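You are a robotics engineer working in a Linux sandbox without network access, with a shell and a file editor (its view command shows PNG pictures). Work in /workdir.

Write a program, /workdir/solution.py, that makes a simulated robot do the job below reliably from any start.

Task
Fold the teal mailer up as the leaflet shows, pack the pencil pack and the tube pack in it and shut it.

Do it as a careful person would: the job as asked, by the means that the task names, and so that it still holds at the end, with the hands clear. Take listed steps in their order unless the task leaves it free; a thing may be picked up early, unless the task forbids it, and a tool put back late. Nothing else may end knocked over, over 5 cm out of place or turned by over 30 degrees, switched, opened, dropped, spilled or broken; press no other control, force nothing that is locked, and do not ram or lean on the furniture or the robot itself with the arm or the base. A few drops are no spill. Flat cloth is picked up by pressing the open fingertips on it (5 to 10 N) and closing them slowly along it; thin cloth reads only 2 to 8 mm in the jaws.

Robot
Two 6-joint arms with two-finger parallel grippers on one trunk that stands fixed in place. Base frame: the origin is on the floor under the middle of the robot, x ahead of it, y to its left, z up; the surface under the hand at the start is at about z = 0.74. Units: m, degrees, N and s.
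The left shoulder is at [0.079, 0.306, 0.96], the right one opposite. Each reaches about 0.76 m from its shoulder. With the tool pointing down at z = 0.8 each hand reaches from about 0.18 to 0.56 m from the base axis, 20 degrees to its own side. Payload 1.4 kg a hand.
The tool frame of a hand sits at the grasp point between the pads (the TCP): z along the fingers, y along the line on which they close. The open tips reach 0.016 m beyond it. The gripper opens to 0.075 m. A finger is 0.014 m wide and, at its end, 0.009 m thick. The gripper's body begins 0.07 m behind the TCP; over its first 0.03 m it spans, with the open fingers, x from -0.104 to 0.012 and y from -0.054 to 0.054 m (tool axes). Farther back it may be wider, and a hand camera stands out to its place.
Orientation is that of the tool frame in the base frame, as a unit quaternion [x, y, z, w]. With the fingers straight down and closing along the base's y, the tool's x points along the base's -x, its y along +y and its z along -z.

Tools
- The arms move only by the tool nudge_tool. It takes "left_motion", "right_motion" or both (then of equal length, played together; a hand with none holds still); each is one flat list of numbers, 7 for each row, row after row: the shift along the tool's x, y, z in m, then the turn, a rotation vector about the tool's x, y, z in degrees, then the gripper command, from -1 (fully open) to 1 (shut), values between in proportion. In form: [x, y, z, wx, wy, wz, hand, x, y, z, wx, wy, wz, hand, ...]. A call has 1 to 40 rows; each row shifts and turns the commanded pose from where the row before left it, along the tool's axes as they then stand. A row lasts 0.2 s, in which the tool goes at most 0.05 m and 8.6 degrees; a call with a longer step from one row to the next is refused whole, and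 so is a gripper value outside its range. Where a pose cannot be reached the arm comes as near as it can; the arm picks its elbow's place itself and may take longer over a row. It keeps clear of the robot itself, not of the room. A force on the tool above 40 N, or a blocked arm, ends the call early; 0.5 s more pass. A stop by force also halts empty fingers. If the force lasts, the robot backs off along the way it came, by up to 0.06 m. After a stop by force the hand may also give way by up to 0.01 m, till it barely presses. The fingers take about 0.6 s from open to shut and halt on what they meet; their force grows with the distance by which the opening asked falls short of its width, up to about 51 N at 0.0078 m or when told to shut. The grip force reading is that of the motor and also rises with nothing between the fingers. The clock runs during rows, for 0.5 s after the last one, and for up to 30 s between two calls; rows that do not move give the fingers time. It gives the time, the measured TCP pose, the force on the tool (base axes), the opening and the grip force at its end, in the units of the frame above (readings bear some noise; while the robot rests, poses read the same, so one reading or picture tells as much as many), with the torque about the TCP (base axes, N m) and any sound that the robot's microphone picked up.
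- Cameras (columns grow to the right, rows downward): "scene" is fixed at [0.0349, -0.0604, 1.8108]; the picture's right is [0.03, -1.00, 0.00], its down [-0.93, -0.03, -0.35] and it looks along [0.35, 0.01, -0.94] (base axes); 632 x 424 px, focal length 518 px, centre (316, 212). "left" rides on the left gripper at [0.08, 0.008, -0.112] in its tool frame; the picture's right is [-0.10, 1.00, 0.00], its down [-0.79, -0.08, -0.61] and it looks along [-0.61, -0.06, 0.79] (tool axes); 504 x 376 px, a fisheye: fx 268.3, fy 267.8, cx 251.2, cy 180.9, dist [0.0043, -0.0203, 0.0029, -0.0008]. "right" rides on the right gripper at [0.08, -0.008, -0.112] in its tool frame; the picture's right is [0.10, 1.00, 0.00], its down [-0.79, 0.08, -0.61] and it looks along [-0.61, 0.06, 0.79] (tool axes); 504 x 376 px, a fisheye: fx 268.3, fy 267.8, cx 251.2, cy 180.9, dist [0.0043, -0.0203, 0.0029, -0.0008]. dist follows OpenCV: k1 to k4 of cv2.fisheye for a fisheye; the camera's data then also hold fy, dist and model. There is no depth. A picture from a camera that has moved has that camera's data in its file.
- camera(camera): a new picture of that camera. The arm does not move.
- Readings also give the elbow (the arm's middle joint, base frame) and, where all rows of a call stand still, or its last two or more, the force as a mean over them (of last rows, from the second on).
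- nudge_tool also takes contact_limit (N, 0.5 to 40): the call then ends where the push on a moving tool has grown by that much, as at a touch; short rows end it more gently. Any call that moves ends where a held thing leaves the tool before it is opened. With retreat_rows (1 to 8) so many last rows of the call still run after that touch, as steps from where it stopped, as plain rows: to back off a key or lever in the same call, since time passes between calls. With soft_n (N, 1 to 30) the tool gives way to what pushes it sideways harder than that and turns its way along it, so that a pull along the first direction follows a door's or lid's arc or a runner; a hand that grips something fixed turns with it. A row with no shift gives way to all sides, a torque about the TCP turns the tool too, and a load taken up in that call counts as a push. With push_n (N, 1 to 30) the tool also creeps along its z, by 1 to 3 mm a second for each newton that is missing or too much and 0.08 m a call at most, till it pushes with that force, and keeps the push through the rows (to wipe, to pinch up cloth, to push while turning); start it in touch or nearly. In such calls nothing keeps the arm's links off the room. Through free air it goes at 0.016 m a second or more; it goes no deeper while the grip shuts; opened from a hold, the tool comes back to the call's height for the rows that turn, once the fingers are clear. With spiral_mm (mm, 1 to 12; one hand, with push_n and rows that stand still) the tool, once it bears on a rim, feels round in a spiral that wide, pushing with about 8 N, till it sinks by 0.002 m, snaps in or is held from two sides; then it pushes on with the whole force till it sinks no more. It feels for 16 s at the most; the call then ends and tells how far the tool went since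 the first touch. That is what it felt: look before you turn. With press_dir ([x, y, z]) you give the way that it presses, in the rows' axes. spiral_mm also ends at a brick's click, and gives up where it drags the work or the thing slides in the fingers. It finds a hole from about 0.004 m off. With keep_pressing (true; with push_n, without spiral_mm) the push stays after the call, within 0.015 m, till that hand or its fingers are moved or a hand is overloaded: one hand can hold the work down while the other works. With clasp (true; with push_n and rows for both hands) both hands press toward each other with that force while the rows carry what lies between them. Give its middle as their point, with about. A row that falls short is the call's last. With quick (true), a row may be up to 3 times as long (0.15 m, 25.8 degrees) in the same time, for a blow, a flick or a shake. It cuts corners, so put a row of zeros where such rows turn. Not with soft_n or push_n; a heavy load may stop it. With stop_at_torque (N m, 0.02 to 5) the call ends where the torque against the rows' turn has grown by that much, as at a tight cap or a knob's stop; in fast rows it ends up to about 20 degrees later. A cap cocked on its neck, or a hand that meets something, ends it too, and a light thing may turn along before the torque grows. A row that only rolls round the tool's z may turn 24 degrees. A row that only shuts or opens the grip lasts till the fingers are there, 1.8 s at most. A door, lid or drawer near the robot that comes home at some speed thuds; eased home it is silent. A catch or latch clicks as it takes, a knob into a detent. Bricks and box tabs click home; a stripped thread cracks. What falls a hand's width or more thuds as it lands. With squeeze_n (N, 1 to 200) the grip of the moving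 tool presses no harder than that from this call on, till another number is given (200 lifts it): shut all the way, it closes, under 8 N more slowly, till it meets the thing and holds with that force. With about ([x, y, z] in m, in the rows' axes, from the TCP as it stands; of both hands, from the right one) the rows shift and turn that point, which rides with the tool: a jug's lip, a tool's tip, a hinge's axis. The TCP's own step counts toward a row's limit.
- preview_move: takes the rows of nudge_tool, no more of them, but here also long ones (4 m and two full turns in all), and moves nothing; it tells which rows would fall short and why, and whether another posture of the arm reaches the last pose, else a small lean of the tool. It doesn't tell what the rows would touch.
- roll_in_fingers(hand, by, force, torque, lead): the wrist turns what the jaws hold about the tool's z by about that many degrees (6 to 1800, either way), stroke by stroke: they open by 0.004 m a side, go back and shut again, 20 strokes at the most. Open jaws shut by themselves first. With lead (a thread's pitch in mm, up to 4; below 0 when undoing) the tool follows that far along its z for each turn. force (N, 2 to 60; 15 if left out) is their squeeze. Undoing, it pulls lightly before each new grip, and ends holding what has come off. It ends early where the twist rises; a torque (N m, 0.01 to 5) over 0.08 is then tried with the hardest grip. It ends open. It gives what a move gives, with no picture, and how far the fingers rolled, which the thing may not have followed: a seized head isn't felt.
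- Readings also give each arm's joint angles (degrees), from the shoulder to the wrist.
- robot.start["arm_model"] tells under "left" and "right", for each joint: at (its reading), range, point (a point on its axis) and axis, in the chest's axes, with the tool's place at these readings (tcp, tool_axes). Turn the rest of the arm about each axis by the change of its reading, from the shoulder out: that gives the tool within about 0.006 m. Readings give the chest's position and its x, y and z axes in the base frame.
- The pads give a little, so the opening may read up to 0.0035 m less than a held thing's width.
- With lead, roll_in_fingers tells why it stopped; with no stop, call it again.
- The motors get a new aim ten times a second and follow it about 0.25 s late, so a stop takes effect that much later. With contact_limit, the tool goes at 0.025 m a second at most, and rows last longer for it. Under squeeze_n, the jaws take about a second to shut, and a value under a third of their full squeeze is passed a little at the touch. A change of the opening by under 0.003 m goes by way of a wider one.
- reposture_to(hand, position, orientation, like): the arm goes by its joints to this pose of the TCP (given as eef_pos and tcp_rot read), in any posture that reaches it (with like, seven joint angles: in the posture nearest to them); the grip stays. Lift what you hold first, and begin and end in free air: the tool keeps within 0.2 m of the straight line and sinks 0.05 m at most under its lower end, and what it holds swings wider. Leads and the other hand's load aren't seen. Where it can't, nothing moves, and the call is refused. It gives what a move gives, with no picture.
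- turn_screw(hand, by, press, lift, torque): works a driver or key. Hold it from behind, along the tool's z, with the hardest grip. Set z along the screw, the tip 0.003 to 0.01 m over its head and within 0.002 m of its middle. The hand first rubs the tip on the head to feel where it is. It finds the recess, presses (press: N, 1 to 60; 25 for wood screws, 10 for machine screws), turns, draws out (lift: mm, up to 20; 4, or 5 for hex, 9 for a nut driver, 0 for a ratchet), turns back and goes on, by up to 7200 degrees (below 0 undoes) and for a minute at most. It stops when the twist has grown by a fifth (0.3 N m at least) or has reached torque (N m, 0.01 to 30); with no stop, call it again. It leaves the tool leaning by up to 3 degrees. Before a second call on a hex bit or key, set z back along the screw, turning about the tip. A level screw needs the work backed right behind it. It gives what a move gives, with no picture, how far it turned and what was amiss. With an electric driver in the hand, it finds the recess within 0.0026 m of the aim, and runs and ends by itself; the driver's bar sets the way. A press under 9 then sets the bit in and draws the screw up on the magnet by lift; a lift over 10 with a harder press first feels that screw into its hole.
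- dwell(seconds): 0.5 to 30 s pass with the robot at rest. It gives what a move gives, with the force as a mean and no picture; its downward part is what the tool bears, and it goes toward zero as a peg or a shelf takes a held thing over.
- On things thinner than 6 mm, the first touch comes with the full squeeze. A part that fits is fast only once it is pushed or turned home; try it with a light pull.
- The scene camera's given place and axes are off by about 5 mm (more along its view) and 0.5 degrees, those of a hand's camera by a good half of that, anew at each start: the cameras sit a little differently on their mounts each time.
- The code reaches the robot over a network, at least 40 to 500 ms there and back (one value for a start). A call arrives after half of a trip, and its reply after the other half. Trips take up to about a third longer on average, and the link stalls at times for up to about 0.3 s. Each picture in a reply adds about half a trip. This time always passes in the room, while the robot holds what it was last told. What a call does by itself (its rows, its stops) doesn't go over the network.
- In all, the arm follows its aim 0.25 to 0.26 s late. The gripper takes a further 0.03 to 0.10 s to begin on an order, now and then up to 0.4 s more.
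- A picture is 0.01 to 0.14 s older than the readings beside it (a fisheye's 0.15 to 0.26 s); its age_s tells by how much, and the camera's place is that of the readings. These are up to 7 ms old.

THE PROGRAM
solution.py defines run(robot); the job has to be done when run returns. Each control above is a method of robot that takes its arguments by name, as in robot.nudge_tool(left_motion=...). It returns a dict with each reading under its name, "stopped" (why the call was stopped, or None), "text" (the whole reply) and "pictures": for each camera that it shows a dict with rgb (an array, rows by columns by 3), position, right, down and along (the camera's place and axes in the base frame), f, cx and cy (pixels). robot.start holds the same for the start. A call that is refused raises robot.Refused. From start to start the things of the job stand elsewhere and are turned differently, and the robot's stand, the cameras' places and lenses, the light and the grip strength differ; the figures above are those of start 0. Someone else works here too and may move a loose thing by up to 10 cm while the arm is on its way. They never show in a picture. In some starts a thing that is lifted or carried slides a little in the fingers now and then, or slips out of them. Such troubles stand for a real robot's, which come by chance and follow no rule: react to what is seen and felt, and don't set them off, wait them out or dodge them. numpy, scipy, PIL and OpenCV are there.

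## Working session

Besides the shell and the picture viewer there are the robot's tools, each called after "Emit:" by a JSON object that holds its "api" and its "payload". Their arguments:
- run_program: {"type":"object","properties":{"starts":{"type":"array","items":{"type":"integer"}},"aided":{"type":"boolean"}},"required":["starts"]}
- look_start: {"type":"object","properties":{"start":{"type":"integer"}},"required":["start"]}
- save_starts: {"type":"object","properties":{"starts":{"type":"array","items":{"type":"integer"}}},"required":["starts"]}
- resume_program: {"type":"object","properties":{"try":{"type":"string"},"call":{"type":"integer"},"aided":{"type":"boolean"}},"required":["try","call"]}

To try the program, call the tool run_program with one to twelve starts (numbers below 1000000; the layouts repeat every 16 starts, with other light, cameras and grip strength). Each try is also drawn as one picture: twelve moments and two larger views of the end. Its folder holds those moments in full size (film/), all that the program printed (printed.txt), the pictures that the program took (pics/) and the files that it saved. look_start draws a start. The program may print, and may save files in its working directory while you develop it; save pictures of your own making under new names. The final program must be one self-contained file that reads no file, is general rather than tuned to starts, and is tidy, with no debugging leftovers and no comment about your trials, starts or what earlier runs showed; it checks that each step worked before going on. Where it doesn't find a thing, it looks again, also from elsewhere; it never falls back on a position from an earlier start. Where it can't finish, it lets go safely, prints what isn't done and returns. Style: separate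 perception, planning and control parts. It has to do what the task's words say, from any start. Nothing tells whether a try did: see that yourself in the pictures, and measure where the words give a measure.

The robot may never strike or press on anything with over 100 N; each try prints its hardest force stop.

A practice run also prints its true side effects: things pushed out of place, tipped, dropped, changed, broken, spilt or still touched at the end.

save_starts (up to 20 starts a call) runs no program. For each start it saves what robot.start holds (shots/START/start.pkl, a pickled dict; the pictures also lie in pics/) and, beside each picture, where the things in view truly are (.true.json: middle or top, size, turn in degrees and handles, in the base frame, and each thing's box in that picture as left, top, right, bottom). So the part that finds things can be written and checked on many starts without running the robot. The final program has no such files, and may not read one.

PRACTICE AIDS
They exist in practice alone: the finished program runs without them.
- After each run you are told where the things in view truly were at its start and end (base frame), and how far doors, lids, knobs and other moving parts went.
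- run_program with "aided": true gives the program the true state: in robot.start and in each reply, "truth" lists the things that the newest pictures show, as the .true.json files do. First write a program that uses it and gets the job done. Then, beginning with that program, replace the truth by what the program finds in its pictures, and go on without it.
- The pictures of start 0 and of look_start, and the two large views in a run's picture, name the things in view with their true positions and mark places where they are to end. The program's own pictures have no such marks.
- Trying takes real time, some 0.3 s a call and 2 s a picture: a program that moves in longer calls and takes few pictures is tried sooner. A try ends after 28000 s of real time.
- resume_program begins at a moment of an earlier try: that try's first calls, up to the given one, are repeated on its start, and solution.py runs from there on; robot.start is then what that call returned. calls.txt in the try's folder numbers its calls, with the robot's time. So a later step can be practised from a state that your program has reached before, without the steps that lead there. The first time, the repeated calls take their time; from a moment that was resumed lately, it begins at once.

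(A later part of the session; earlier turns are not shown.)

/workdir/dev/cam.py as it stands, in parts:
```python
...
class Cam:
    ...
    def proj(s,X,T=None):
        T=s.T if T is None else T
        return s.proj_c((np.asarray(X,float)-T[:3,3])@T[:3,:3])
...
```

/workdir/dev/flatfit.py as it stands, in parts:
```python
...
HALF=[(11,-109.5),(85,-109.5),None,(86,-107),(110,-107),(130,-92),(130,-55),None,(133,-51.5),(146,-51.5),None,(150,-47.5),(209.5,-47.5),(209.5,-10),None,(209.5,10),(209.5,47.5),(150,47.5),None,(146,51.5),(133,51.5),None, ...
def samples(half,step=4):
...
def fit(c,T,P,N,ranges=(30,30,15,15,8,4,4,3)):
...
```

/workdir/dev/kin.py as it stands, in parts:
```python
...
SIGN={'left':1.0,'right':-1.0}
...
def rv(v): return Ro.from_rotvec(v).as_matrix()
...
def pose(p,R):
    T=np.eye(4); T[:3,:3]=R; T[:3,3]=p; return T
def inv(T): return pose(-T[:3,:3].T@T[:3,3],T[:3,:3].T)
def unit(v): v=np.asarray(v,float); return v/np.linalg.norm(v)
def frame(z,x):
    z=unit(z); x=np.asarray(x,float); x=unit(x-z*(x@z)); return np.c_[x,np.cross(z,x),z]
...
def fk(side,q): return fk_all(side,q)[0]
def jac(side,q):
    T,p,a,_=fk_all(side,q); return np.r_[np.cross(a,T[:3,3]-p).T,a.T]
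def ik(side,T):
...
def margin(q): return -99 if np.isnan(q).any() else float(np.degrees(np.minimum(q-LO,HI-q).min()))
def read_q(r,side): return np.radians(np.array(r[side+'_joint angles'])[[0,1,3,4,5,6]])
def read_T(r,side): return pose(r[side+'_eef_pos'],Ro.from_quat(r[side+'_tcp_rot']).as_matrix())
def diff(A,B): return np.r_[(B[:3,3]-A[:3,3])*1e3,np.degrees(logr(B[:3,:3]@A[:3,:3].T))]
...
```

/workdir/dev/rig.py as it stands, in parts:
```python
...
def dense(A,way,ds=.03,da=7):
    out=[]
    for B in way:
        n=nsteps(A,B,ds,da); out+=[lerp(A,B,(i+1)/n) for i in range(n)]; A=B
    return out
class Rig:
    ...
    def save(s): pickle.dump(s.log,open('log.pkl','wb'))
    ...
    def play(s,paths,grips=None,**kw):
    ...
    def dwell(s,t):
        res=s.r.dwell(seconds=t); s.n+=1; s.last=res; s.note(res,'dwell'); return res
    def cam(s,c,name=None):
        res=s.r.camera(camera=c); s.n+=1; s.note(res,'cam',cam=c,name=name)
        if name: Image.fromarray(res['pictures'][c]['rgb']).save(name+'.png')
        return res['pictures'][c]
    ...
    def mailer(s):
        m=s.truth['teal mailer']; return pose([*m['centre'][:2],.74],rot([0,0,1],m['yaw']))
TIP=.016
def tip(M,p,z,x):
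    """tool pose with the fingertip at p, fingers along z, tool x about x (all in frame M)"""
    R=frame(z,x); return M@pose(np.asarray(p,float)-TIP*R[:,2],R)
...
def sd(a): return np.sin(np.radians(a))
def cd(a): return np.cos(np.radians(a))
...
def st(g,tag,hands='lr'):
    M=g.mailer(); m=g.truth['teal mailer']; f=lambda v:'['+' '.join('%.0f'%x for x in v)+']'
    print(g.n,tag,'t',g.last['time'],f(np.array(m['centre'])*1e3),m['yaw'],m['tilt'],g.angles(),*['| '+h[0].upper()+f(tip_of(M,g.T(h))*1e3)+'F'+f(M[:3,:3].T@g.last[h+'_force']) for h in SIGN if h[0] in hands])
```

```bash
cd /workdir; python3 - <<'EOF'
import pickle,sys
sys.path.insert(0,'dev'); from rig import *
for run,h,ns in (('006_start3','left',[1,2,3,5,14,22]),('007_start6','left',[1,2,3]),('007_start6','right',[3,4,6])):
    L=pickle.load(open(f'runs/{run}/log.pkl','rb'))
    for e in L:
        if e['n'] in ns and e['kind']!='cam':
            r=e['reply']; q=read_q(r,h); W=np.r_[r.get(h+'_mean force',r[h+'_force']),r[h+'_ft_torque']]
            print(e['n'],W,'tau',(-jac(h,q).T@W).round(2),'dq',np.degrees(ik(h,e['cmd'][h])-q).round(1))
EOF
```

```text
1 [-0.5  -0.1   0.2   0.07  0.02  0.  ] tau [-0.15 -0.05 -0.16 -0.14  0.01 -0.01] dq [ 0.2  1.  -0.1 -0.2 -0.5  0.1]
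2 [-3.2   4.7  10.6   0.12 -0.06  0.04] tau [ 0.77  2.94  0.04 -1.24  0.14  0.04] dq [ 0.2  3.5  0.4 -3.2 -0.2  0.1]
3 [ 4.8   4.   12.7   0.1   0.02  0.  ] tau [ 2.41  5.09  3.47  0.75 -0.26 -0.01] dq [ 2.   3.1  2.2  1.4 -0.3  0.7]
5 [ 4.5   3.8  12.6   0.13 -0.01 -0.03] tau [ 2.25  5.03  3.38  0.71 -0.24  0.03] dq [ 2.   3.1  2.1  1.4 -0.3  0.7]
14 [ 4.07  3.66 12.25  0.12  0.01 -0.05] tau [ 2.08  4.81  3.17  0.61 -0.19  0.04] dq [ 1.8  3.2  2.   1.4 -0.3  0.7]
22 [ 3.59  3.39 12.    0.09 -0.01 -0.04] tau [ 1.89  4.69  3.02  0.57 -0.11  0.02] dq [ 1.6  3.2  1.9  1.5 -0.3  0.6]
1 [0.1  0.5  0.8  0.08 0.04 0.01] tau [ 0.22  0.25  0.07 -0.09 -0.07 -0.01] dq [ 0.1  1.1  0.3 -0.7 -0.8  0.2]
2 [-0.6   2.    6.5   0.06  0.02  0.01] tau [ 0.62  2.46  0.88 -0.33  0.2  -0.04] dq [ 0.1  2.4  0.5 -2.2 -0.7  0.2]
3 [-0.8   2.3   6.    0.09  0.02  0.02] tau [ 0.7   2.17  0.64 -0.42  0.11 -0.03] dq [ 0.1  2.3  0.5 -2.2 -0.5  0.2]
3 [-0.3   0.6   1.3  -0.02  0.01 -0.02] tau [-0.18  0.4   0.33  0.05  0.02 -0.01] dq [ 0.   0.6  0.4 -0.5  0.4 -0.2]
4 [ 0.2   0.2   2.2  -0.02  0.05 -0.01] tau [ 0.01  0.63  0.42  0.03 -0.1   0.03] dq [ 0.1  0.   0.1  0.3  0.4 -0.1]
6 [-5.5   0.3   6.6   0.03  0.04 -0.04] tau [-1.16  1.28 -0.37 -0.78  0.36 -0.22] dq [-1.4  1.4 -0.7 -2.3  1.3 -1.8]
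```

```bash
cd /workdir; python3 - <<'EOF'
s=open('dev/flatfit.py').read()
import re
s=re.sub(r"HALF=.*\n","HALF=[(11,-109.5),(84,-109.5),None,(86,-107),(108,-107),(130,-92),(130,-55),None,(133,-53),(146,-53),None,(150,-49.5),(209.5,-47),(209.5,-10),None,(209.5,10),(209.5,47),(150,49.5),None,(146,53),(133,53),None,(130,55),(130,92),(108,107),(95,107),None,(95,121),(105,129),(115,140),(125,154),(125,186),(80,202),None,(71,212),(71,238),None,(49,260),(0,260)]\n",s)
open('dev/flatfit.py','w').write(s)
EOF
cat > dev/rig2.py <<'EOF'
from rig import *
from flatfit import *
KJ=np.array([80,80,80,25,15,10.]); DB=np.radians([.3,1.0,.6,.55,.5,.4])
class Rig2(Rig):
    """paths are given for the TRUE tool; adds visual correction, friction and force feed-forward"""
    def __init__(s,robot):
        super().__init__(robot); s.want={h:s.cmd[h].copy() for h in SIGN}; s.corr={h:(np.zeros(3),np.eye(3)) for h in SIGN}
        s.b={h:np.zeros(6) for h in SIGN}; s.F={h:np.zeros(3) for h in SIGN}
    def toread(s,h,T): dp,dR=s.corr[h]; return pose(T[:3,3]-dp,dR.T@T[:3,:3])
    def T(s,h): T=read_T(s.last,h); dp,dR=s.corr[h]; return pose(T[:3,3]+dp,dR@T[:3,:3])
    def mv(s,ways,F=None,grip=None,ds=.03,da=7,hold=0,**kw):
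        paths={}; F=F or {}
        for h,way in ways.items():
            way=way if isinstance(way,list) else [way]
            P=dense(s.want[h],way,ds,da); P+=[P[-1]]*hold; q0=ik(h,s.toread(h,s.want[h])); out=[]; F1=np.array(F.get(h,s.F[h]),float)
            for i,T in enumerate(P):
                Tr=s.toread(h,T); q=ik(h,Tr)
                if margin(q)<0: print('   LIMIT',h,np.degrees(q)); raise SystemExit
                s.b[h]=np.clip(s.b[h]+(q-q0)/np.radians(.1),-1,1); q0=q
                f=s.F[h]+(F1-s.F[h])*min(1,(i+1)/2); W=np.r_[f,np.cross(Tr[:3,2]*TIP,f)]
                out.append(fk(h,q+DB*s.b[h]+jac(h,q).T@W/KJ))
            paths[h]=dense(s.cmd[h],out,.049,8.5); s.want[h]=P[-1]; s.F[h]=F1
        res=s.play(paths,grip,**kw)
        if res['stopped'] or any('out of reach' in k for k in res):
            for h in SIGN: s.want[h]=s.T(h); s.cmd[h]=read_T(res,h); s.F[h]=np.zeros(3)
        return res
    def exact(s):
        # mailer frame from all part centres is not needed: 1 mm / 1 deg truth
        return s.mailer()
    def see(s,h,name=None,M=None):
        p=s.cam(h,name); c=Cam(p); M=(s.mailer() if M is None else M)@pose([0,0,.003],np.eye(3)); Tr=read_T(s.last,h); mount=inv(Tr)@c.T
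        P,N=samples(HALF); T,a,b,m,C=fit(c,inv(M)@s.T(h)@mount,P,N); Tt=M@T@inv(mount)
        s.corr[h]=(Tt[:3,3]-Tr[:3,3],Tt[:3,:3]@Tr[:3,:3].T); s.want[h]=s.T(h); print('   see',h,a,b,diff(Tr,Tt).round(1))
EOF
cat > solution.py <<'EOF'
import sys; sys.path.insert(0,'/workdir/dev')
from rig2 import *
def run(robot):
    g=Rig2(robot)
    try:
        M=g.mailer(); V=lambda *v: M[:3,:3]@v
        zl,xl=[.6,0,-1],[0,-1,0]
        L=lambda w: tip(M,[-.01,.025,w],zl,xl)
        zr,xr=[-.1,.25,-1],[-1,0,0]
        zr,xr=[0,.25,-1],[1,0,0]
        P=lambda v,w: tip(M,[.07,v,w],zr,xr)
        g.mv({'right':[P(-.125,.1),P(-.125,.02)]},grip={'right':1}); g.see('right'); 
        L=lambda w: tip(M,[-.04,.025,w],zl,xl)
        g.mv({'left':[L(.1),L(.02)]},grip={'left':1}); g.see('left')
        g.mv({'left':L(.003)},ds=.005); g.mv({'left':L(.003)},F={'left':V(0,0,-10)},hold=2); st(g,'press')
        g.mv({'right':P(-.118,0)},F={'right':V(0,0,-1)},ds=.005); st(g,'touch')
        g.mv({'right':P(-.110,0)},F={'right':V(0,3,-1)},ds=.002); st(g,'push')
        g.see('right','r1'); st(g,'push')
        def arc(a,r=.058): return P(-.0515-r*cd(a),r*sd(a))
        for a in (5,10,20,30,40,60):
            g.mv({'right':arc(a)},F={'right':V(0,3*cd(a),-3*sd(a)*.5)},ds=.003); st(g,'%d'%a)
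            if a==10: g.cam('right','r10')
        g.cam('right','r60')
        g.mv({'right':arc(60,.045)},F={'right':V(0,0,0)},ds=.003); st(g,'in')
        g.mv({'right':arc(20,.045)},ds=.01); st(g,'rel')
        for top in (90,120,150):
            g.mv({'right':[arc(a,.045) for a in range(20,top+1,10)]},ds=.01); st(g,'to %d'%top)
            g.mv({'right':[arc(a,.045) for a in range(top,10,-10)]},ds=.01); st(g,'rel')
            g.dwell(3); st(g,'later')
    finally: g.save()
EOF
```

```text
(no output)
```

Emit:
{"api": "run_program", "payload": {"starts": [6], "aided": true}}

```text
start 6: the program ran to its end; ended at 56 s after 28 calls; force stops 0; side effects: mailer is still touched; picture: runs/009_start6/film.png
truly, at the start (base frame, m): teal mailer middle [0.419, -0.023, 0.742], turned -88.0 degrees; pencil pack middle [0.596, 0.212, 0.748], turned -102.0 degrees; teal mailer inside top [0.423, -0.023, 0.743], turned -88.0 degrees; tube pack middle [0.58, -0.294, 0.748], turned -120.0 degrees; teal mailer left inner wall middle [0.414, 0.158, 0.742], turned to 0.0 degrees (shut 90.0, open 0.0); teal mailer right inner wall middle [0.424, -0.204, 0.742], turned to 0.0 degrees (shut 90.0, open 0.0); teal mailer left wall top middle [0.415, 0.127, 0.742], turned to 0.0 degrees (shut 90.0, open 0.0); teal mailer right wall top middle [0.423, -0.173, 0.742], turned to 0.0 degrees (shut 90.0, open 0.0)
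truly, at the end (base frame, m): teal mailer middle [0.42, -0.024, 0.741], turned -88.0 degrees; pencil pack middle [0.596, 0.212, 0.748], turned -102.0 degrees; teal mailer inside top [0.424, -0.024, 0.743], turned -88.0 degrees; tube pack middle [0.58, -0.294, 0.748], turned -120.0 degrees; teal mailer right front ear middle [0.344, -0.134, 0.742], turned to -0.0 degrees (shut 90.0, open 0.0); teal mailer back wall middle [0.5, -0.022, 0.741], turned to 0.0 degrees (shut 90.0, open 0.0); teal mailer left outer wall middle [0.416, 0.093, 0.741], turned to 0.0 degrees (shut 90.0, open 0.0); teal mailer front wall middle [0.339, -0.027, 0.742], turned to 0.0 degrees (shut 90.0, open 0.0); teal mailer left back ear middle [0.495, 0.085, 0.742], turned to 0.0 degrees (shut 90.0, open 0.0); teal mailer right outer wall middle [0.423, -0.142, 0.742], turned to 0.0 degrees (shut 90.0, open 0.0); teal mailer left wall top middle [0.415, 0.125, 0.742], turned to -0.0 degrees (shut 90.0, open 0.0); teal mailer left front ear middle [0.337, 0.081, 0.742], turned to 0.0 degrees (shut 90.0, open 0.0); teal mailer right wall top middle [0.424, -0.174, 0.742], turned to -0.0 degrees (shut 90.0, open 0.0); teal mailer left inner wall middle [0.414, 0.157, 0.742], turned to -0.0 degrees (shut 90.0, open 0.0); teal mailer lid middle [0.579, -0.02, 0.742], turned to -0.0 degrees (shut 90.0, open 0.0); teal mailer left lid wing middle [0.576, 0.079, 0.742], turned to 0.0 degrees (shut 90.0, open 0.0)
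truly, parts that move: teal mailer left inner wall turns from 90 (shut) to 0 (open) degrees: 0 at the start, 0 to 0 on the way, -0 at the end; teal mailer right inner wall turns from 90 (shut) to 0 (open) degrees: 0 at the start, 0 to 0 on the way, -0 at the end; teal mailer left wall top turns from 90 (shut) to 0 (open) degrees: 0 at the start, 0 to 0 on the way, -0 at the end; teal mailer right wall top turns from 90 (shut) to 0 (open) degrees: 0 at the start, 0 to 0 on the way, -0 at the end; teal mailer right front ear turns from 90 (shut) to 0 (open) degrees: -0 at the start, -0 to -0 on the way, -0 at the end; teal mailer front wall turns from 90 (shut) to 0 (open) degrees: 0 at the start, 0 to 0 on the way, 0 at the end; teal mailer right outer wall turns from 90 (shut) to 0 (open) degrees: -0 at the start, -0 to -0 on the way, 0 at the end; teal mailer left front ear turns from 90 (shut) to 0 (open) degrees: -0 at the start, -0 to -0 on the way, 0 at the end
   see right 155 168 [-6.1  4.1  5.8  2.5 -1.1 -2.2]
   see left 131 140 [-2.1  8.2  1.5 -1.3  0.5 -0.1]
6 press t 12.1 [419 -24 741] -88.0 0  | L[-42 24 4]F[-2 -2 12] | R[66 -134 25]F[-1 -1 -0]
7 touch t 13.8 [419 -24 741] -88.0 0  | L[-42 24 4]F[-2 -2 12] | R[71 -126 7]F[1 -7 13]
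8 push t 15.2 [419 -24 741] -88.0 0  | L[-42 24 4]F[-2 -1 12] | R[70 -125 7]F[-0 -9 12]
   see right 106 115 [-8.2  6.1  6.2  2.5 -1.2 -2. ]
9 push t 15.2 [419 -24 741] -88.0 0  | L[-42 24 4]F[-2 -1 12] | R[68 -127 7]F[-0 -9 12]
10 5 t 17.4 [419 -24 741] -88.0 0  | L[-42 24 4]F[-1 -2 11] | R[69 -127 7]F[-3 -9 13]
11 10 t 18.4 [419 -24 741] -88.0 0  | L[-42 24 4]F[-2 -2 12] | R[72 -103 14]F[0 1 0]
13 20 t 20.0 [419 -24 741] -88.0 0  | L[-42 24 4]F[-2 -2 12] | R[66 -94 25]F[-0 0 -2]
14 30 t 21.4 [419 -24 741] -88.0 0  | L[-42 24 4]F[-3 -2 12] | R[68 -94 33]F[0 -2 -1]
15 40 t 22.9 [419 -24 741] -88.0 0  | L[-42 24 4]F[-2 -1 12] | R[68 -87 40]F[-1 -0 -0]
16 60 t 24.9 [419 -24 741] -88.0 0  | L[-42 24 4]F[-3 -1 13] | R[69 -77 52]F[-1 -0 -1]
18 in t 26.7 [419 -24 741] -88.0 0  | L[-42 24 4]F[-2 -2 12] | R[70 -75 38]F[1 -1 0]
19 rel t 28.1 [419 -24 741] -88.0 0  | L[-42 24 4]F[-4 -0 12] | R[73 -96 13]F[1 -0 -0]
20 to 90 t 30.3 [419 -24 741] -88.0 0  | L[-42 24 4]F[-3 -1 13] | R[71 -52 44]F[1 -1 0]
21 rel t 32.5 [419 -24 741] -88.0 0  | L[-42 24 4]F[-2 -1 12] | R[71 -96 13]F[0 -0 0]
22 later t 36.1 [419 -24 741] -88.0 0  | L[-42 24 4]F[-3 -2 13] | R[71 -96 13]F[1 -0 0]
23 to 120 t 38.9 [420 -24 741] -88.0 0  | L[-42 23 4]F[-2 -2 12] | R[71 -31 37]F[0 -1 1]
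24 rel t 41.7 [420 -24 741] -88.0 0  | L[-42 23 4]F[-3 -1 12] | R[71 -96 12]F[1 -1 2]
25 later t 45.2 [420 -24 741] -88.0 0  | L[-42 23 4]F[-2 -1 12] | R[71 -96 12]F[0 0 2]
26 to 150 t 48.6 [420 -24 741] -88.0 0  | L[-42 23 4]F[-3 -1 12] | R[69 -14 21]F[-0 -2 0]
27 rel t 52.0 [420 -24 741] -88.0 0  | L[-42 23 4]F[-2 -1 13] | R[71 -96 12]F[0 0 0]
28 later t 55.6 [420 -24 741] -88.0 0  | L[-42 23 4]F[-3 -0 13] | R[71 -96 12]F[1 -0 -0]
```

```bash
cd /workdir; cat > dev/mountfit.py <<'EOF'
import sys,pickle; sys.path.insert(0,'/workdir/dev')
from cam import *
from scipy.ndimage import map_coordinates
from scipy.optimize import least_squares
from PIL import Image
def nominal(h):
    s=SIGN[h]; a=unit([-.6091,-s*.0598,.7908]); r=unit([-s*.0977,.9952,0]); r=unit(r-a*(a@r))
    return pose([.0803,s*.0078,-.1116],np.c_[r,np.cross(a,r),a])
def model(v):
    # outer edge tip->knee->base, tip end, inner edge
    o=np.array([[5,v[0],v[1]],[5,v[2],v[3]],[5,v[4],-55]]); i=np.array([[v[5],0,v[1]],[v[6],v[8],-20],[v[7],v[9],-40]]); e=np.array([[v[5],0,v[1]],[v[5],v[0],v[1]]])
    P=[];D=[]
    for s in (1,-1):
        for L,ns,sg in ((o,(8,8),1),(i,(8,4),-1),(e,(1,),1)):
            for a,b,n in zip(L[:-1],L[1:],ns):
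                for t in (np.arange(n)+1)/(n+1):
                    p=a+(b-a)*t; P.append([p[0],s*(p[1]+37.5),p[2]]); d=(b-a)*sg*s; D.append([d[0],s*d[1],d[2]])
    D=np.array(D); return np.array(P)*1e-3,D/np.linalg.norm(D,axis=1,keepdims=True)
def upd(T,x): return pose(T[:3,3]+x[:3]*1e-3,rv(np.radians(x[3:]))@T[:3,:3])
def find(c,T,P,D,rg):
    g=np.log(cv2.GaussianBlur(c.rgb.astype(np.float32).mean(2),(0,0),.6)+20); g=cv2.GaussianBlur(c.rgb.astype(np.float32).mean(2),(0,0),.6)
    uv=c.proj(P,T); tg=c.proj(P+D*1e-3,T)-uv; n=np.c_[tg[:,1],-tg[:,0]]; n/=np.linalg.norm(n,axis=1,keepdims=True)
    t=np.arange(-rg-1,rg+1.01,.25); S=uv[:,None]+t[None,:,None]*n[:,None]; a=map_coordinates(g,[S[...,1],S[...,0]],order=1)
    d=a[:,8:]-a[:,:-8]; k=d.argmax(1); good=(d.max(1)>25)&(k>0)&(k<d.shape[1]-1)
    w=np.clip(d-.6*d.max(1,keepdims=True),0,None)*(abs(np.arange(d.shape[1])-k[:,None])<8); off=(w*t[4:-4]).sum(1)/(w.sum(1)+1e-9)
    return uv+off[:,None]*n,n,good
if __name__=='__main__':
    I=[(i,h,Cam(pickle.load(open(f'/workdir/shots/{i}/start.pkl','rb'))['pictures'][h])) for i in range(16) for h in SIGN]
    v=np.array([1.5,14,6,-17,21,-5,-35,-65,0,0.]); X=np.zeros((len(I),6))
    for rg in (16,12,8,5,3,3):
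        P,D=model(v); obs=[find(c,upd(nominal(h),x),P,D,rg) for (i,h,c),x in zip(I,X)]
        def res(p):
            P,_=model(p[:10]); Xs=p[10:].reshape(-1,6)
            return np.concatenate([np.r_[((c.proj(P,upd(nominal(h),x))-t)*n).sum(1)*g/.3,x/[3,3,3,.3,.3,.3]] for (i,h,c),x,(t,n,g) in zip(I,Xs,obs)]+[p[8:10]/2])
        from scipy.sparse import lil_matrix
        m=len(P)+6; sp=lil_matrix((m*len(I)+2,10+6*len(I))); sp[:,:10]=1
        for k in range(len(I)): sp[k*m:(k+1)*m,10+6*k:16+6*k]=1
        r=least_squares(res,np.r_[v,X.ravel()],loss='soft_l1',f_scale=2,jac_sparsity=sp,max_nfev=15); v=r.x[:10]; X=r.x[10:].reshape(-1,6)
        print(rg,v.round(2),np.median(abs(r.fun)),X.mean(0).round(2),X.std(0).round(2))
    for (i,h,c),x,o in zip(I,X,obs):
        if i in (1,3,6): print(i,h,x.round(2),o[2].sum())
    ims=[]
    for k in (2,3,12,13):
        i,h,c=I[k]; im=cv2.resize(c.rgb[120:310,80:430],None,fx=2.5,fy=2.5,interpolation=cv2.INTER_CUBIC)
        for p in c.proj(model(v)[0],upd(nominal(h),X[k])): cv2.circle(im,tuple(int(round(a)) for a in (p-[80,120]+.5)*2.5-.5),1,(255,0,0),-1)
        ims.append(im)
    Image.fromarray(np.vstack([np.hstack(ims[:2]),np.hstack(ims[2:])])).save('/workdir/tmp/m.png')
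EOF
python3 dev/mountfit.py
```

```text
16 [  1.69  22.94   8.44 -13.54  25.81   0.75 -36.9  -62.73   1.38   5.09] 0.5144382836194266 [-0.41 -0.27 -0.25 -0.07 -0.36  0.04] [1.33 0.71 1.86 0.28 0.37 0.37]
12 [  0.62  23.26   7.61 -14.71  24.36   3.06 -34.92 -60.36   0.92   4.36] 0.3619121973720518 [-1.35 -0.58 -2.62 -0.13 -0.05 -0.07] [1.86 1.73 2.9  0.2  0.19 0.16]
8 [ -0.55  23.72   6.96 -18.17  22.42   5.98 -30.59 -53.53   0.02   2.87] 0.2708876692468787 [-2.23 -0.45 -4.8  -0.11 -0.09 -0.02] [1.8  1.61 2.9  0.19 0.18 0.17]
5 [ -3.03  28.16   6.57 -22.32  20.34  10.81 -26.23 -48.36  -0.81   1.65] 0.29961535721374166 [-3.26 -0.47 -6.84 -0.12 -0.12 -0.03] [1.76 1.7  2.83 0.17 0.18 0.12]
3 [ -5.46  27.2    4.99 -25.95  17.26   8.46 -19.85 -44.44  -2.8    0.14] 0.23930085554008212 [-5.9  -0.43 -6.61 -0.12 -0.15 -0.02] [1.72 1.7  2.74 0.17 0.17 0.12]
3 [ -4.71  22.16   4.36 -28.8   15.44   8.92 -17.09 -39.62  -3.07  -0.56] 0.17076386290200513 [-6.3  -0.39 -9.74 -0.12 -0.17 -0.01] [1.69 1.72 2.71 0.16 0.17 0.13]
1 left [-7.92 -2.15 -9.87  0.06  0.02 -0.09] 43
1 right [ -3.72   0.48 -14.5   -0.03   0.1   -0.05] 42
3 left [-4.35 -0.43 -6.57 -0.03 -0.19 -0.13] 42
3 right [ -6.06  -2.73 -11.17  -0.04  -0.11   0.1 ] 42
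6 left [-4.67 -1.15 -8.38  0.06 -0.22 -0.07] 42
6 right [ -5.32  -0.62 -14.07  -0.17  -0.11  -0.01] 42
```

View /workdir/tmp/m.png

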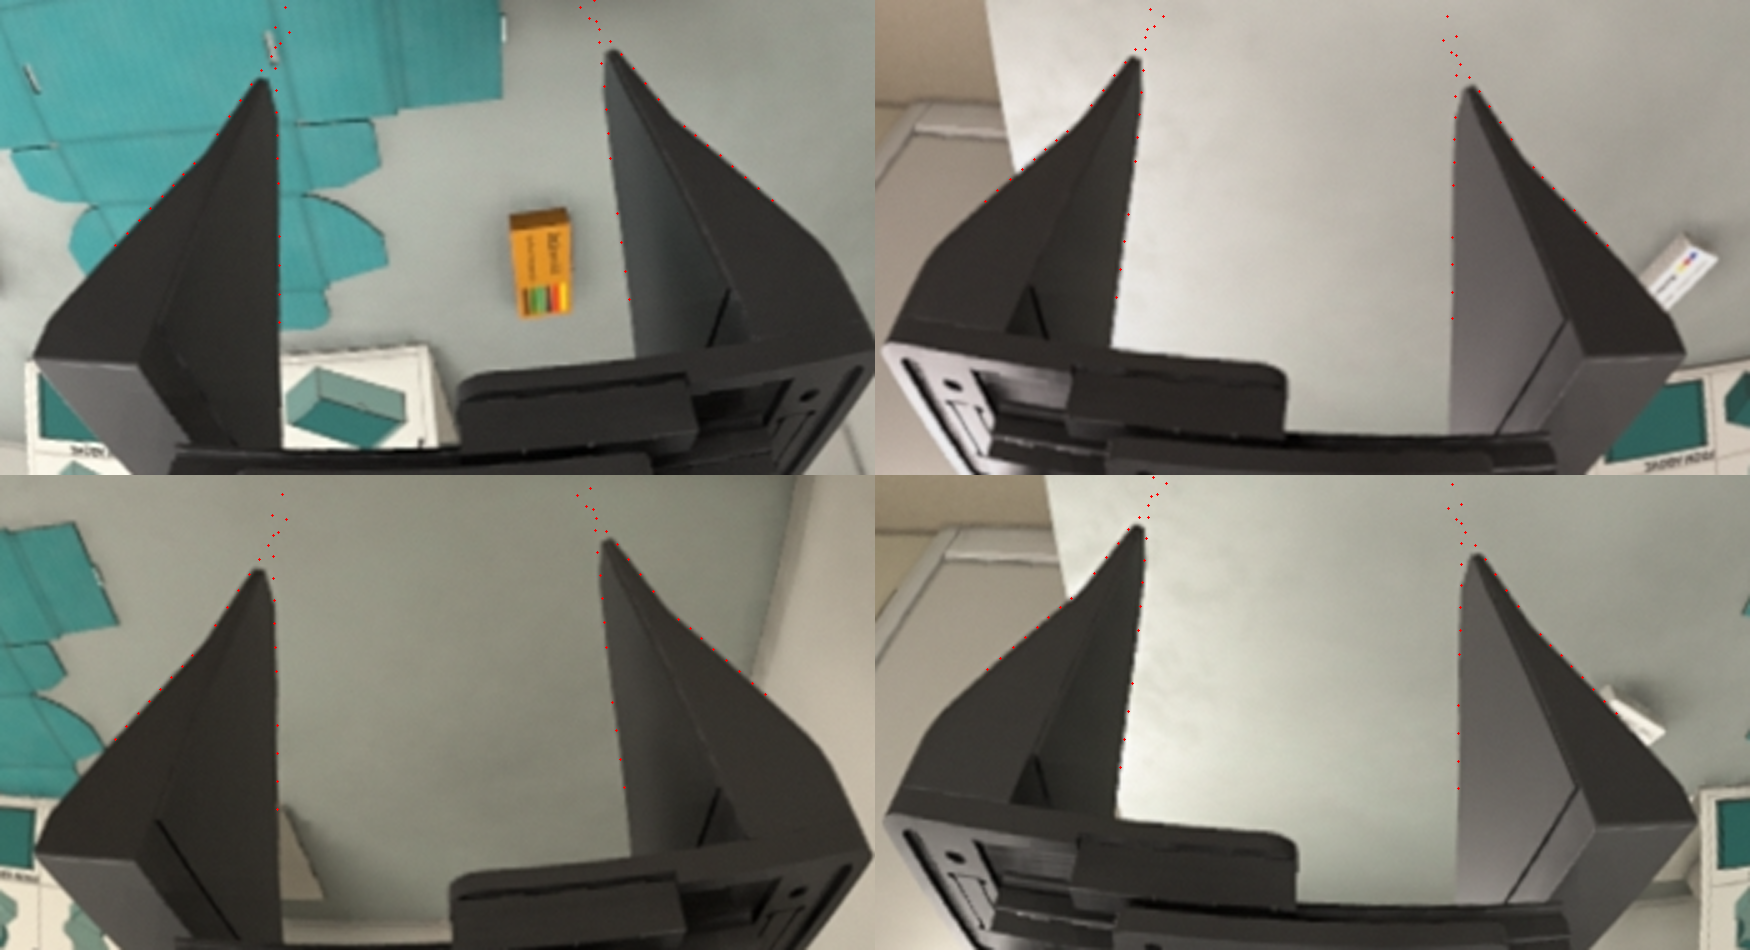

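```bash
cd /workdir; python3 - <<'EOF'
s=open('dev/mountfit.py').read()
s=s.replace("e=np.array([[v[5],0,v[1]],[v[5],v[0],v[1]]])","e=np.array([[5,v[0]-1.5,v[1]],[5,v[0]-1.4,v[1]]]); e=np.array([[4,0,v[1]],[4,v[0],v[1]]])")
s=s.replace("(e,(1,),1)","(e,(2,),-1)").replace("v=np.array([1.5,14,6,-17,21,-5,-35,-65,0,0.])","v=np.array([2,13,6,-17,21,-3,-35,-65,0,0.])")
s=s.replace("+[p[8:10]/2])","+[p[8:10]/2,Xs.mean(0)/.01])").replace("m*len(I)+2,","m*len(I)+8,").replace("        r=least_squares(res","        sp[-6:,:]=1\n        r=least_squares(res")
s=s.replace("loss='soft_l1',f_scale=2,jac_sparsity=sp,max_nfev=15","loss='soft_l1',f_scale=2,max_nfev=8")
s=s.replace("d=(b-a)*sg*s; D.append([d[0],s*d[1],d[2]])","d=(b-a)*sg*s*(-1 if L is e else 1)*(-1 if L is e else 1); D.append([d[0],s*d[1],d[2]])").replace("(e,(2,),-1)","(e,(2,),1)")
open('dev/mountfit.py','w').write(s)
EOF
time python3 dev/mountfit.py
```

```text
16 [  2.81  15.82   8.87 -14.6   24.6   -4.54 -35.06 -64.18   1.03   4.94] 1.8834323113211502 [-0.22 -0.02 -0.08 -0.02 -0.45  0.12] [0.49 0.24 0.42 0.31 0.44 0.54]
12 [  2.85  17.07   8.13 -10.98  26.59  -4.17 -36.46 -64.23   1.32   5.24] 0.47518204007662257 [ 0.12 -0.01 -0.01 -0.02 -0.34  0.11] [1.86 0.82 2.8  0.29 0.22 0.36]
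8 [  3.29  18.46   8.35  -9.93  27.01  -2.96 -39.18 -64.61   1.9    5.33] 0.3727783956827969 [-0.03 -0.01 -0.   -0.01 -0.02  0.1 ] [1.8  1.48 2.93 0.22 0.18 0.2 ]
5 [  3.33  18.59   8.37  -9.77  27.07  -2.77 -40.71 -63.46   2.25   5.08] 0.35389404281735126 [-0.   -0.01 -0.   -0.01 -0.    0.11] [1.83 1.84 2.95 0.23 0.17 0.16]
3 [  3.33  18.57   8.37  -9.78  27.06  -2.83 -40.77 -61.29   2.28   4.53] 0.3488846207089573 [-0.   -0.01 -0.   -0.01 -0.01  0.11] [1.83 1.77 2.94 0.21 0.17 0.15]
3 [  3.33  18.57   8.37  -9.78  27.06  -2.85 -40.74 -60.83   2.28   4.41] 0.35284740913385115 [-0.   -0.01 -0.   -0.01 -0.01  0.1 ] [1.83 1.77 2.94 0.22 0.17 0.15]
1 left [-1.73 -1.14 -0.27  0.26  0.18 -0.02] 57
1 right [ 2.79 -0.49 -5.24 -0.08  0.28 -0.14] 56
3 left [ 2.04  1.07  3.5   0.19 -0.    0.09] 56
3 right [ 0.11 -4.19 -1.52 -0.14  0.1  -0.04] 57
6 left [1.61 0.39 1.57 0.28 0.01 0.19] 57
6 right [ 1.19 -0.93 -4.73 -0.12  0.03  0.19] 53
real	0m52.760s
user	0m55.971s
sys	0m0.252s
```

View /workdir/tmp/m.png

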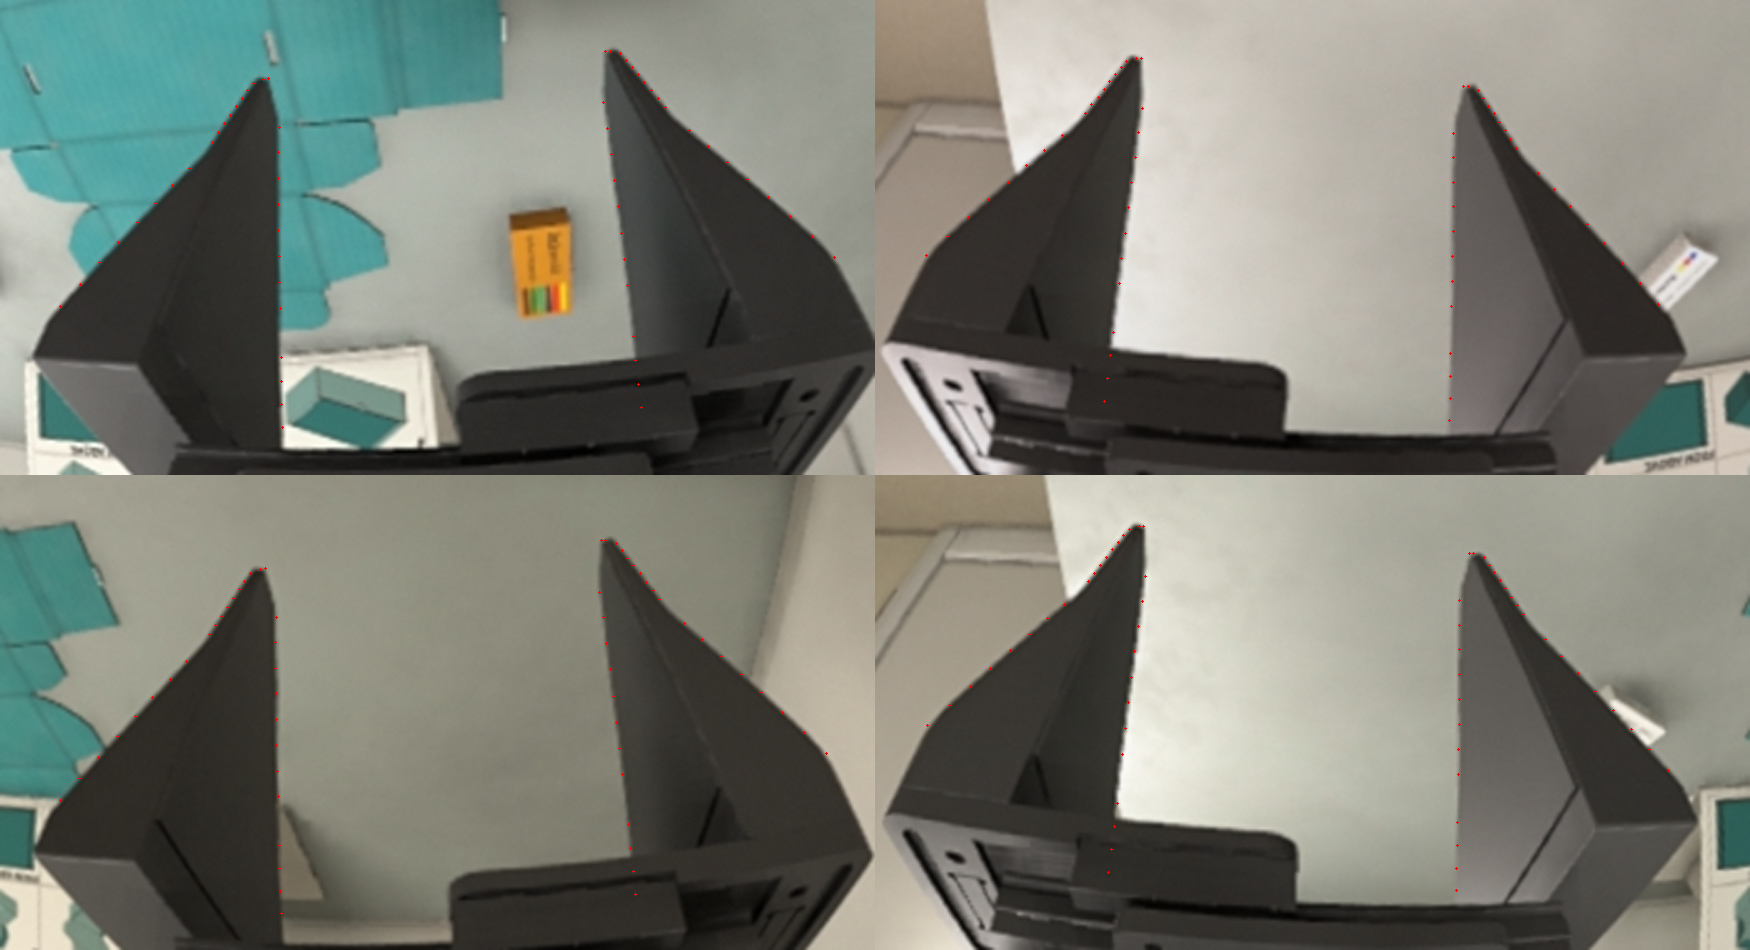

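```bash
cd /workdir; cat >> dev/mountfit.py <<'EOF'
V=np.array([3.33,18.57,8.37,-9.78,27.06,-2.85,-40.74,-60.83,2.28,4.41])
def calibrate(c,h):
    P,D=model(V); x=np.zeros(6)
    for rg in (14,10,6,3,3):
        t,n,g=find(c,upd(nominal(h),x),P,D,rg)
        x=least_squares(lambda x:np.r_[((c.proj(P,upd(nominal(h),x))-t)*n).sum(1)*g/.3,x/[3,3,3,.25,.25,.25]],x,loss='soft_l1',f_scale=2).x
    return upd(nominal(h),x)
EOF
python3 - <<'EOF'
s=open('/workdir/dev/rig2.py').read()
s=s.replace("from flatfit import *","from flatfit import *\nimport mountfit")
s=s.replace("    def toread","        s.mount={h:mountfit.calibrate(Cam(robot.start['pictures'][h]),h) for h in SIGN}\n    def toread")
s=s.replace("mount=inv(Tr)@c.T","mount=s.mount[h]").replace("print('   see',h,a,b,diff(Tr,Tt).round(1))","return inv(M)@Tt,a,b")
open('/workdir/dev/rig2.py','w').write(s)
EOF
cat > solution.py <<'EOF'
import sys; sys.path.insert(0,'/workdir/dev')
from rig2 import *
def run(robot):
    g=Rig2(robot); out=[]
    try:
        M=g.mailer(); V=lambda *v: M[:3,:3]@v; h='right' if M[1,3]<0 else 'left'; o='left' if h=='right' else 'right'
        g.mv({o:pose([.3,SIGN[o]*.45,.95],DOWN)})
        R0=frame([0,0,-1],[0,-1,0]); u=-SIGN[h]*.03
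        for ax,a in [(0,0)]+[(0,a) for a in (-8,-16,-30,-45,8,16,30,45)]+[(1,a) for a in (-8,-16,-28,8,16,30)]:
            R=R0@rot(np.eye(3)[ax],a); P=lambda w: tip(M,[u,-.02 if ax==0 else -.0,w],R[:,2],R[:,0])
            if margin(ik(h,P(.03)))<2: print('skip',ax,a); continue
            g.mv({h:P(.025)},grip={h:1})
            if not out: g.see(h)
            g.mv({h:P(.005)},ds=.005,F={h:V(0,0,-5)},hold=2)
            T,n,m=g.see(h); out.append((ax,a,T)); print(ax,a,n,m,'n',T[2,:3].round(3),'support %.1f'%(T[2,3]*1e3),'excess %.1f'%(T[2,3]*1e3+16*T[2,2]),g.last[h+'_force'])
            g.mv({h:P(.025)},F={h:V(0,0,0)})
    finally: g.save()
EOF
```

```text
(no output)
```

Emit:
{"api": "run_program", "payload": {"starts": [6,1], "aided": true}}

```text
start 6: the program ran to its end; ended at 50 s after 46 calls; force stops 0; side effects: none; picture: runs/010_start6/film.png
truly, at the start (base frame, m): teal mailer middle [0.419, -0.023, 0.742], turned -88.0 degrees; pencil pack middle [0.596, 0.212, 0.748], turned -102.0 degrees; teal mailer inside top [0.423, -0.023, 0.743], turned -88.0 degrees; tube pack middle [0.58, -0.294, 0.748], turned -120.0 degrees; teal mailer left inner wall middle [0.414, 0.158, 0.742], turned to 0.0 degrees (shut 90.0, open 0.0); teal mailer right inner wall middle [0.424, -0.204, 0.742], turned to 0.0 degrees (shut 90.0, open 0.0); teal mailer left wall top middle [0.415, 0.127, 0.742], turned to 0.0 degrees (shut 90.0, open 0.0); teal mailer right wall top middle [0.423, -0.173, 0.742], turned to 0.0 degrees (shut 90.0, open 0.0)
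truly, at the end (base frame, m): teal mailer middle [0.419, -0.023, 0.742], turned -88.0 degrees; pencil pack middle [0.596, 0.212, 0.748], turned -102.0 degrees; teal mailer inside top [0.423, -0.023, 0.743], turned -88.0 degrees; tube pack middle [0.58, -0.294, 0.748], turned -120.0 degrees; teal mailer right outer wall middle [0.422, -0.14, 0.742], turned to 0.2 degrees (shut 90.0, open 0.0); teal mailer front wall middle [0.339, -0.025, 0.742], turned to 0.1 degrees (shut 90.0, open 0.0); teal mailer back wall middle [0.499, -0.02, 0.741], turned to 0.0 degrees (shut 90.0, open 0.0); teal mailer right front ear middle [0.343, -0.132, 0.742], turned to 0.0 degrees (shut 90.0, open 0.0); teal mailer right back ear middle [0.501, -0.128, 0.742], turned to 0.0 degrees (shut 90.0, open 0.0); teal mailer right wall top middle [0.423, -0.173, 0.742], turned to -0.0 degrees (shut 90.0, open 0.0); teal mailer right inner wall middle [0.424, -0.204, 0.742], turned to -0.0 degrees (shut 90.0, open 0.0); teal mailer left outer wall middle [0.416, 0.095, 0.742], turned to 0.0 degrees (shut 90.0, open 0.0); teal mailer left front ear middle [0.337, 0.082, 0.742], turned to 0.0 degrees (shut 90.0, open 0.0); teal mailer left back ear middle [0.495, 0.087, 0.742], turned to 0.0 degrees (shut 90.0, open 0.0); teal mailer lid middle [0.578, -0.018, 0.742], turned to 0.0 degrees (shut 90.0, open 0.0); teal mailer right lid wing middle [0.581, -0.116, 0.742], turned to 0.0 degrees (shut 90.0, open 0.0)
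truly, parts that move: teal mailer left inner wall turns from 90 (shut) to 0 (open) degrees: 0 at the start, 0 to 0 on the way, 0 at the end; teal mailer right inner wall turns from 90 (shut) to 0 (open) degrees: 0 at the start, 0 to 0 on the way, -0 at the end; teal mailer left wall top turns from 90 (shut) to 0 (open) degrees: 0 at the start, 0 to 0 on the way, -0 at the end; teal mailer right wall top turns from 90 (shut) to 0 (open) degrees: 0 at the start, 0 to 0 on the way, -0 at the end; teal mailer left front ear turns from 90 (shut) to 0 (open) degrees: -0 at the start, -0 to -0 on the way, 0 at the end; teal mailer left outer wall turns from 90 (shut) to 0 (open) degrees: -0 at the start, -0 to -0 on the way, 0 at the end; teal mailer front wall turns from 90 (shut) to 0 (open) degrees: 0 at the start, 0 to 0.1 on the way, 0.1 at the end; teal mailer right outer wall turns from 90 (shut) to 0 (open) degrees: -0 at the start, -0 to 0.2 on the way, 0.2 at the end
0 0 175 212 n [ 0.022 -0.006 -1.   ] support 15.5 excess -0.5 [-3.0, 0.3, 5.9]
0 -8 157 206 n [ 0.015  0.122 -0.992] support 15.9 excess 0.0 [-1.3, 0.4, 5.8]
0 -16 151 191 n [ 0.026  0.257 -0.966] support 16.3 excess 0.9 [0.0, -0.7, 7.9]
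0 -30 156 184 n [ 0.039  0.489 -0.871] support 17.2 excess 3.3 [-0.7, -2.0, 7.9]
0 -45 155 176 n [ 0.034  0.714 -0.699] support 16.5 excess 5.3 [-2.5, -2.8, 6.7]
0 8 151 186 n [-0.012 -0.136 -0.991] support 16.5 excess 0.7 [-0.7, -1.4, 9.2]
0 16 155 179 n [ 0.006 -0.284 -0.959] support 17.5 excess 2.2 [-1.6, -1.3, 6.7]
skip 0 30
skip 0 45
1 -8 151 183 n [-0.099 -0.019 -0.995] support 17.6 excess 1.6 [0.8, 0.1, 6.4]
1 -16 162 188 n [-0.244 -0.018 -0.97 ] support 17.6 excess 2.1 [-1.0, -1.4, 9.6]
1 -28 176 195 n [-0.441 -0.017 -0.897] support 17.4 excess 3.1 [-2.7, -0.7, 12.8]
1 8 130 179 n [ 0.145 -0.031 -0.989] support 16.7 excess 0.9 [0.3, 1.0, 8.7]
skip 1 16
skip 1 30

start 1: the program ran to its end; ended at 56 s after 54 calls; force stops 0; side effects: none; picture: runs/010_start1/film.png
truly, at the start (base frame, m): teal mailer middle [0.432, 0.087, 0.741], turned -90.0 degrees; pencil pack middle [0.622, 0.324, 0.748], turned 5.0 degrees; teal mailer inside top [0.436, 0.087, 0.743], turned -90.0 degrees; tube pack middle [0.609, -0.161, 0.748], turned 160.0 degrees; teal mailer left front ear middle [0.352, 0.194, 0.741], turned to -0.0 degrees (shut 90.0, open 0.0); teal mailer left inner wall middle [0.431, 0.268, 0.741], turned to -0.0 degrees (shut 90.0, open 0.0); teal mailer left wall top middle [0.431, 0.237, 0.741], turned to -0.0 degrees (shut 90.0, open 0.0); teal mailer left outer wall middle [0.431, 0.204, 0.741], turned to -0.0 degrees (shut 90.0, open 0.0); teal mailer front wall middle [0.352, 0.087, 0.741], turned to 0.0 degrees (shut 90.0, open 0.0); teal mailer left back ear middle [0.51, 0.195, 0.741], turned to 0.0 degrees (shut 90.0, open 0.0); teal mailer back wall middle [0.512, 0.087, 0.741], turned to -0.0 degrees (shut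 90.0, open 0.0); teal mailer left lid wing middle [0.591, 0.186, 0.741], turned to 0.0 degrees (shut 90.0, open 0.0); teal mailer right front ear middle [0.353, -0.021, 0.741], turned to -0.0 degrees (shut 90.0, open 0.0); teal mailer right outer wall middle [0.432, -0.031, 0.741], turned to -0.0 degrees (shut 90.0, open 0.0); teal mailer lid middle [0.591, 0.088, 0.741], turned to -0.0 degrees (shut 90.0, open 0.0); teal mailer right back ear middle [0.511, -0.02, 0.741], turned to 0.0 degrees (shut 90.0, open 0.0)
truly, at the end (base frame, m): teal mailer middle [0.432, 0.087, 0.742], turned -90.0 degrees; pencil pack middle [0.622, 0.324, 0.748], turned 5.0 degrees; teal mailer inside top [0.436, 0.087, 0.743], turned -90.0 degrees; tube pack middle [0.609, -0.161, 0.748], turned 160.0 degrees; teal mailer left outer wall middle [0.431, 0.204, 0.742], turned to 0.0 degrees (shut 90.0, open 0.0); teal mailer front wall middle [0.352, 0.087, 0.742], turned to 0.0 degrees (shut 90.0, open 0.0); teal mailer back wall middle [0.512, 0.087, 0.742], turned to 0.0 degrees (shut 90.0, open 0.0); teal mailer left back ear middle [0.51, 0.195, 0.742], turned to 0.0 degrees (shut 90.0, open 0.0); teal mailer left front ear middle [0.352, 0.194, 0.742], turned to 0.0 degrees (shut 90.0, open 0.0); teal mailer left wall top middle [0.431, 0.237, 0.742], turned to -0.0 degrees (shut 90.0, open 0.0); teal mailer left inner wall middle [0.431, 0.268, 0.742], turned to -0.0 degrees (shut 90.0, open 0.0); teal mailer right outer wall middle [0.432, -0.031, 0.742], turned to 0.0 degrees (shut 90.0, open 0.0); teal mailer right back ear middle [0.511, -0.02, 0.742], turned to 0.0 degrees (shut 90.0, open 0.0); teal mailer right front ear middle [0.353, -0.021, 0.742], turned to 0.0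 degrees (shut 90.0, open 0.0); teal mailer lid middle [0.591, 0.088, 0.742], turned to -0.0 degrees (shut 90.0, open 0.0); teal mailer left lid wing middle [0.591, 0.186, 0.742], turned to 0.0 degrees (shut 90.0, open 0.0)
truly, parts that move: teal mailer left front ear turns from 90 (shut) to 0 (open) degrees: -0 at the start, -0 to -0 on the way, 0 at the end; teal mailer left inner wall turns from 90 (shut) to 0 (open) degrees: -0 at the start, -0 to -0 on the way, -0 at the end; teal mailer left wall top turns from 90 (shut) to 0 (open) degrees: -0 at the start, -0 to -0 on the way, -0 at the end; teal mailer left outer wall turns from 90 (shut) to 0 (open) degrees: -0 at the start, -0 to -0 on the way, 0 at the end; teal mailer front wall turns from 90 (shut) to 0 (open) degrees: 0 at the start, 0 to 0 on the way, 0 at the end; teal mailer left back ear turns from 90 (shut) to 0 (open) degrees: 0 at the start, 0 to 0 on the way, 0 at the end; teal mailer back wall turns from 90 (shut) to 0 (open) degrees: -0 at the start, -0 to -0 on the way, 0 at the end; teal mailer left lid wing turns from 90 (shut) to 0 (open) degrees: 0 at the start, 0 to 0 on the way, 0 at the end
0 0 158 192 n [ 0.016 -0.001 -1.   ] support 15.7 excess -0.3 [-2.2, 0.5, 4.5]
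0 -8 148 186 n [ 0.025  0.152 -0.988] support 17.2 excess 1.4 [-0.5, 0.6, 5.2]
0 -16 151 176 n [ 0.008  0.284 -0.959] support 17.8 excess 2.4 [1.2, 0.4, 6.6]
0 -30 137 171 n [-0.011  0.502 -0.865] support 16.9 excess 3.1 [2.9, -3.2, 9.9]
skip 0 -45
0 8 149 214 n [ 0.03  -0.117 -0.993] support 16.0 excess 0.2 [-1.7, 0.9, 5.5]
0 16 139 185 n [ 0.03  -0.261 -0.965] support 16.7 excess 1.3 [0.2, 0.3, 7.6]
0 30 133 168 n [ 0.036 -0.492 -0.87 ] support 17.3 excess 3.4 [-0.9, 0.6, 6.8]
0 45 126 141 n [ 0.034 -0.718 -0.696] support 16.4 excess 5.3 [-2.2, 2.7, 8.6]
1 -8 150 178 n [-0.122  0.011 -0.992] support 17.5 excess 1.6 [0.1, 0.7, 9.4]
1 -16 161 184 n [-0.235  0.018 -0.972] support 18.0 excess 2.4 [-2.5, 1.9, 10.1]
1 -28 166 187 n [-0.44   0.014 -0.898] support 17.8 excess 3.5 [-3.6, 1.1, 11.9]
1 8 123 177 n [ 0.143  0.019 -0.99 ] support 16.9 excess 1.1 [-0.9, -0.1, 7.0]
1 16 137 173 n [ 0.288 -0.006 -0.957] support 16.8 excess 1.5 [3.5, -1.2, 8.4]
skip 1 30
```

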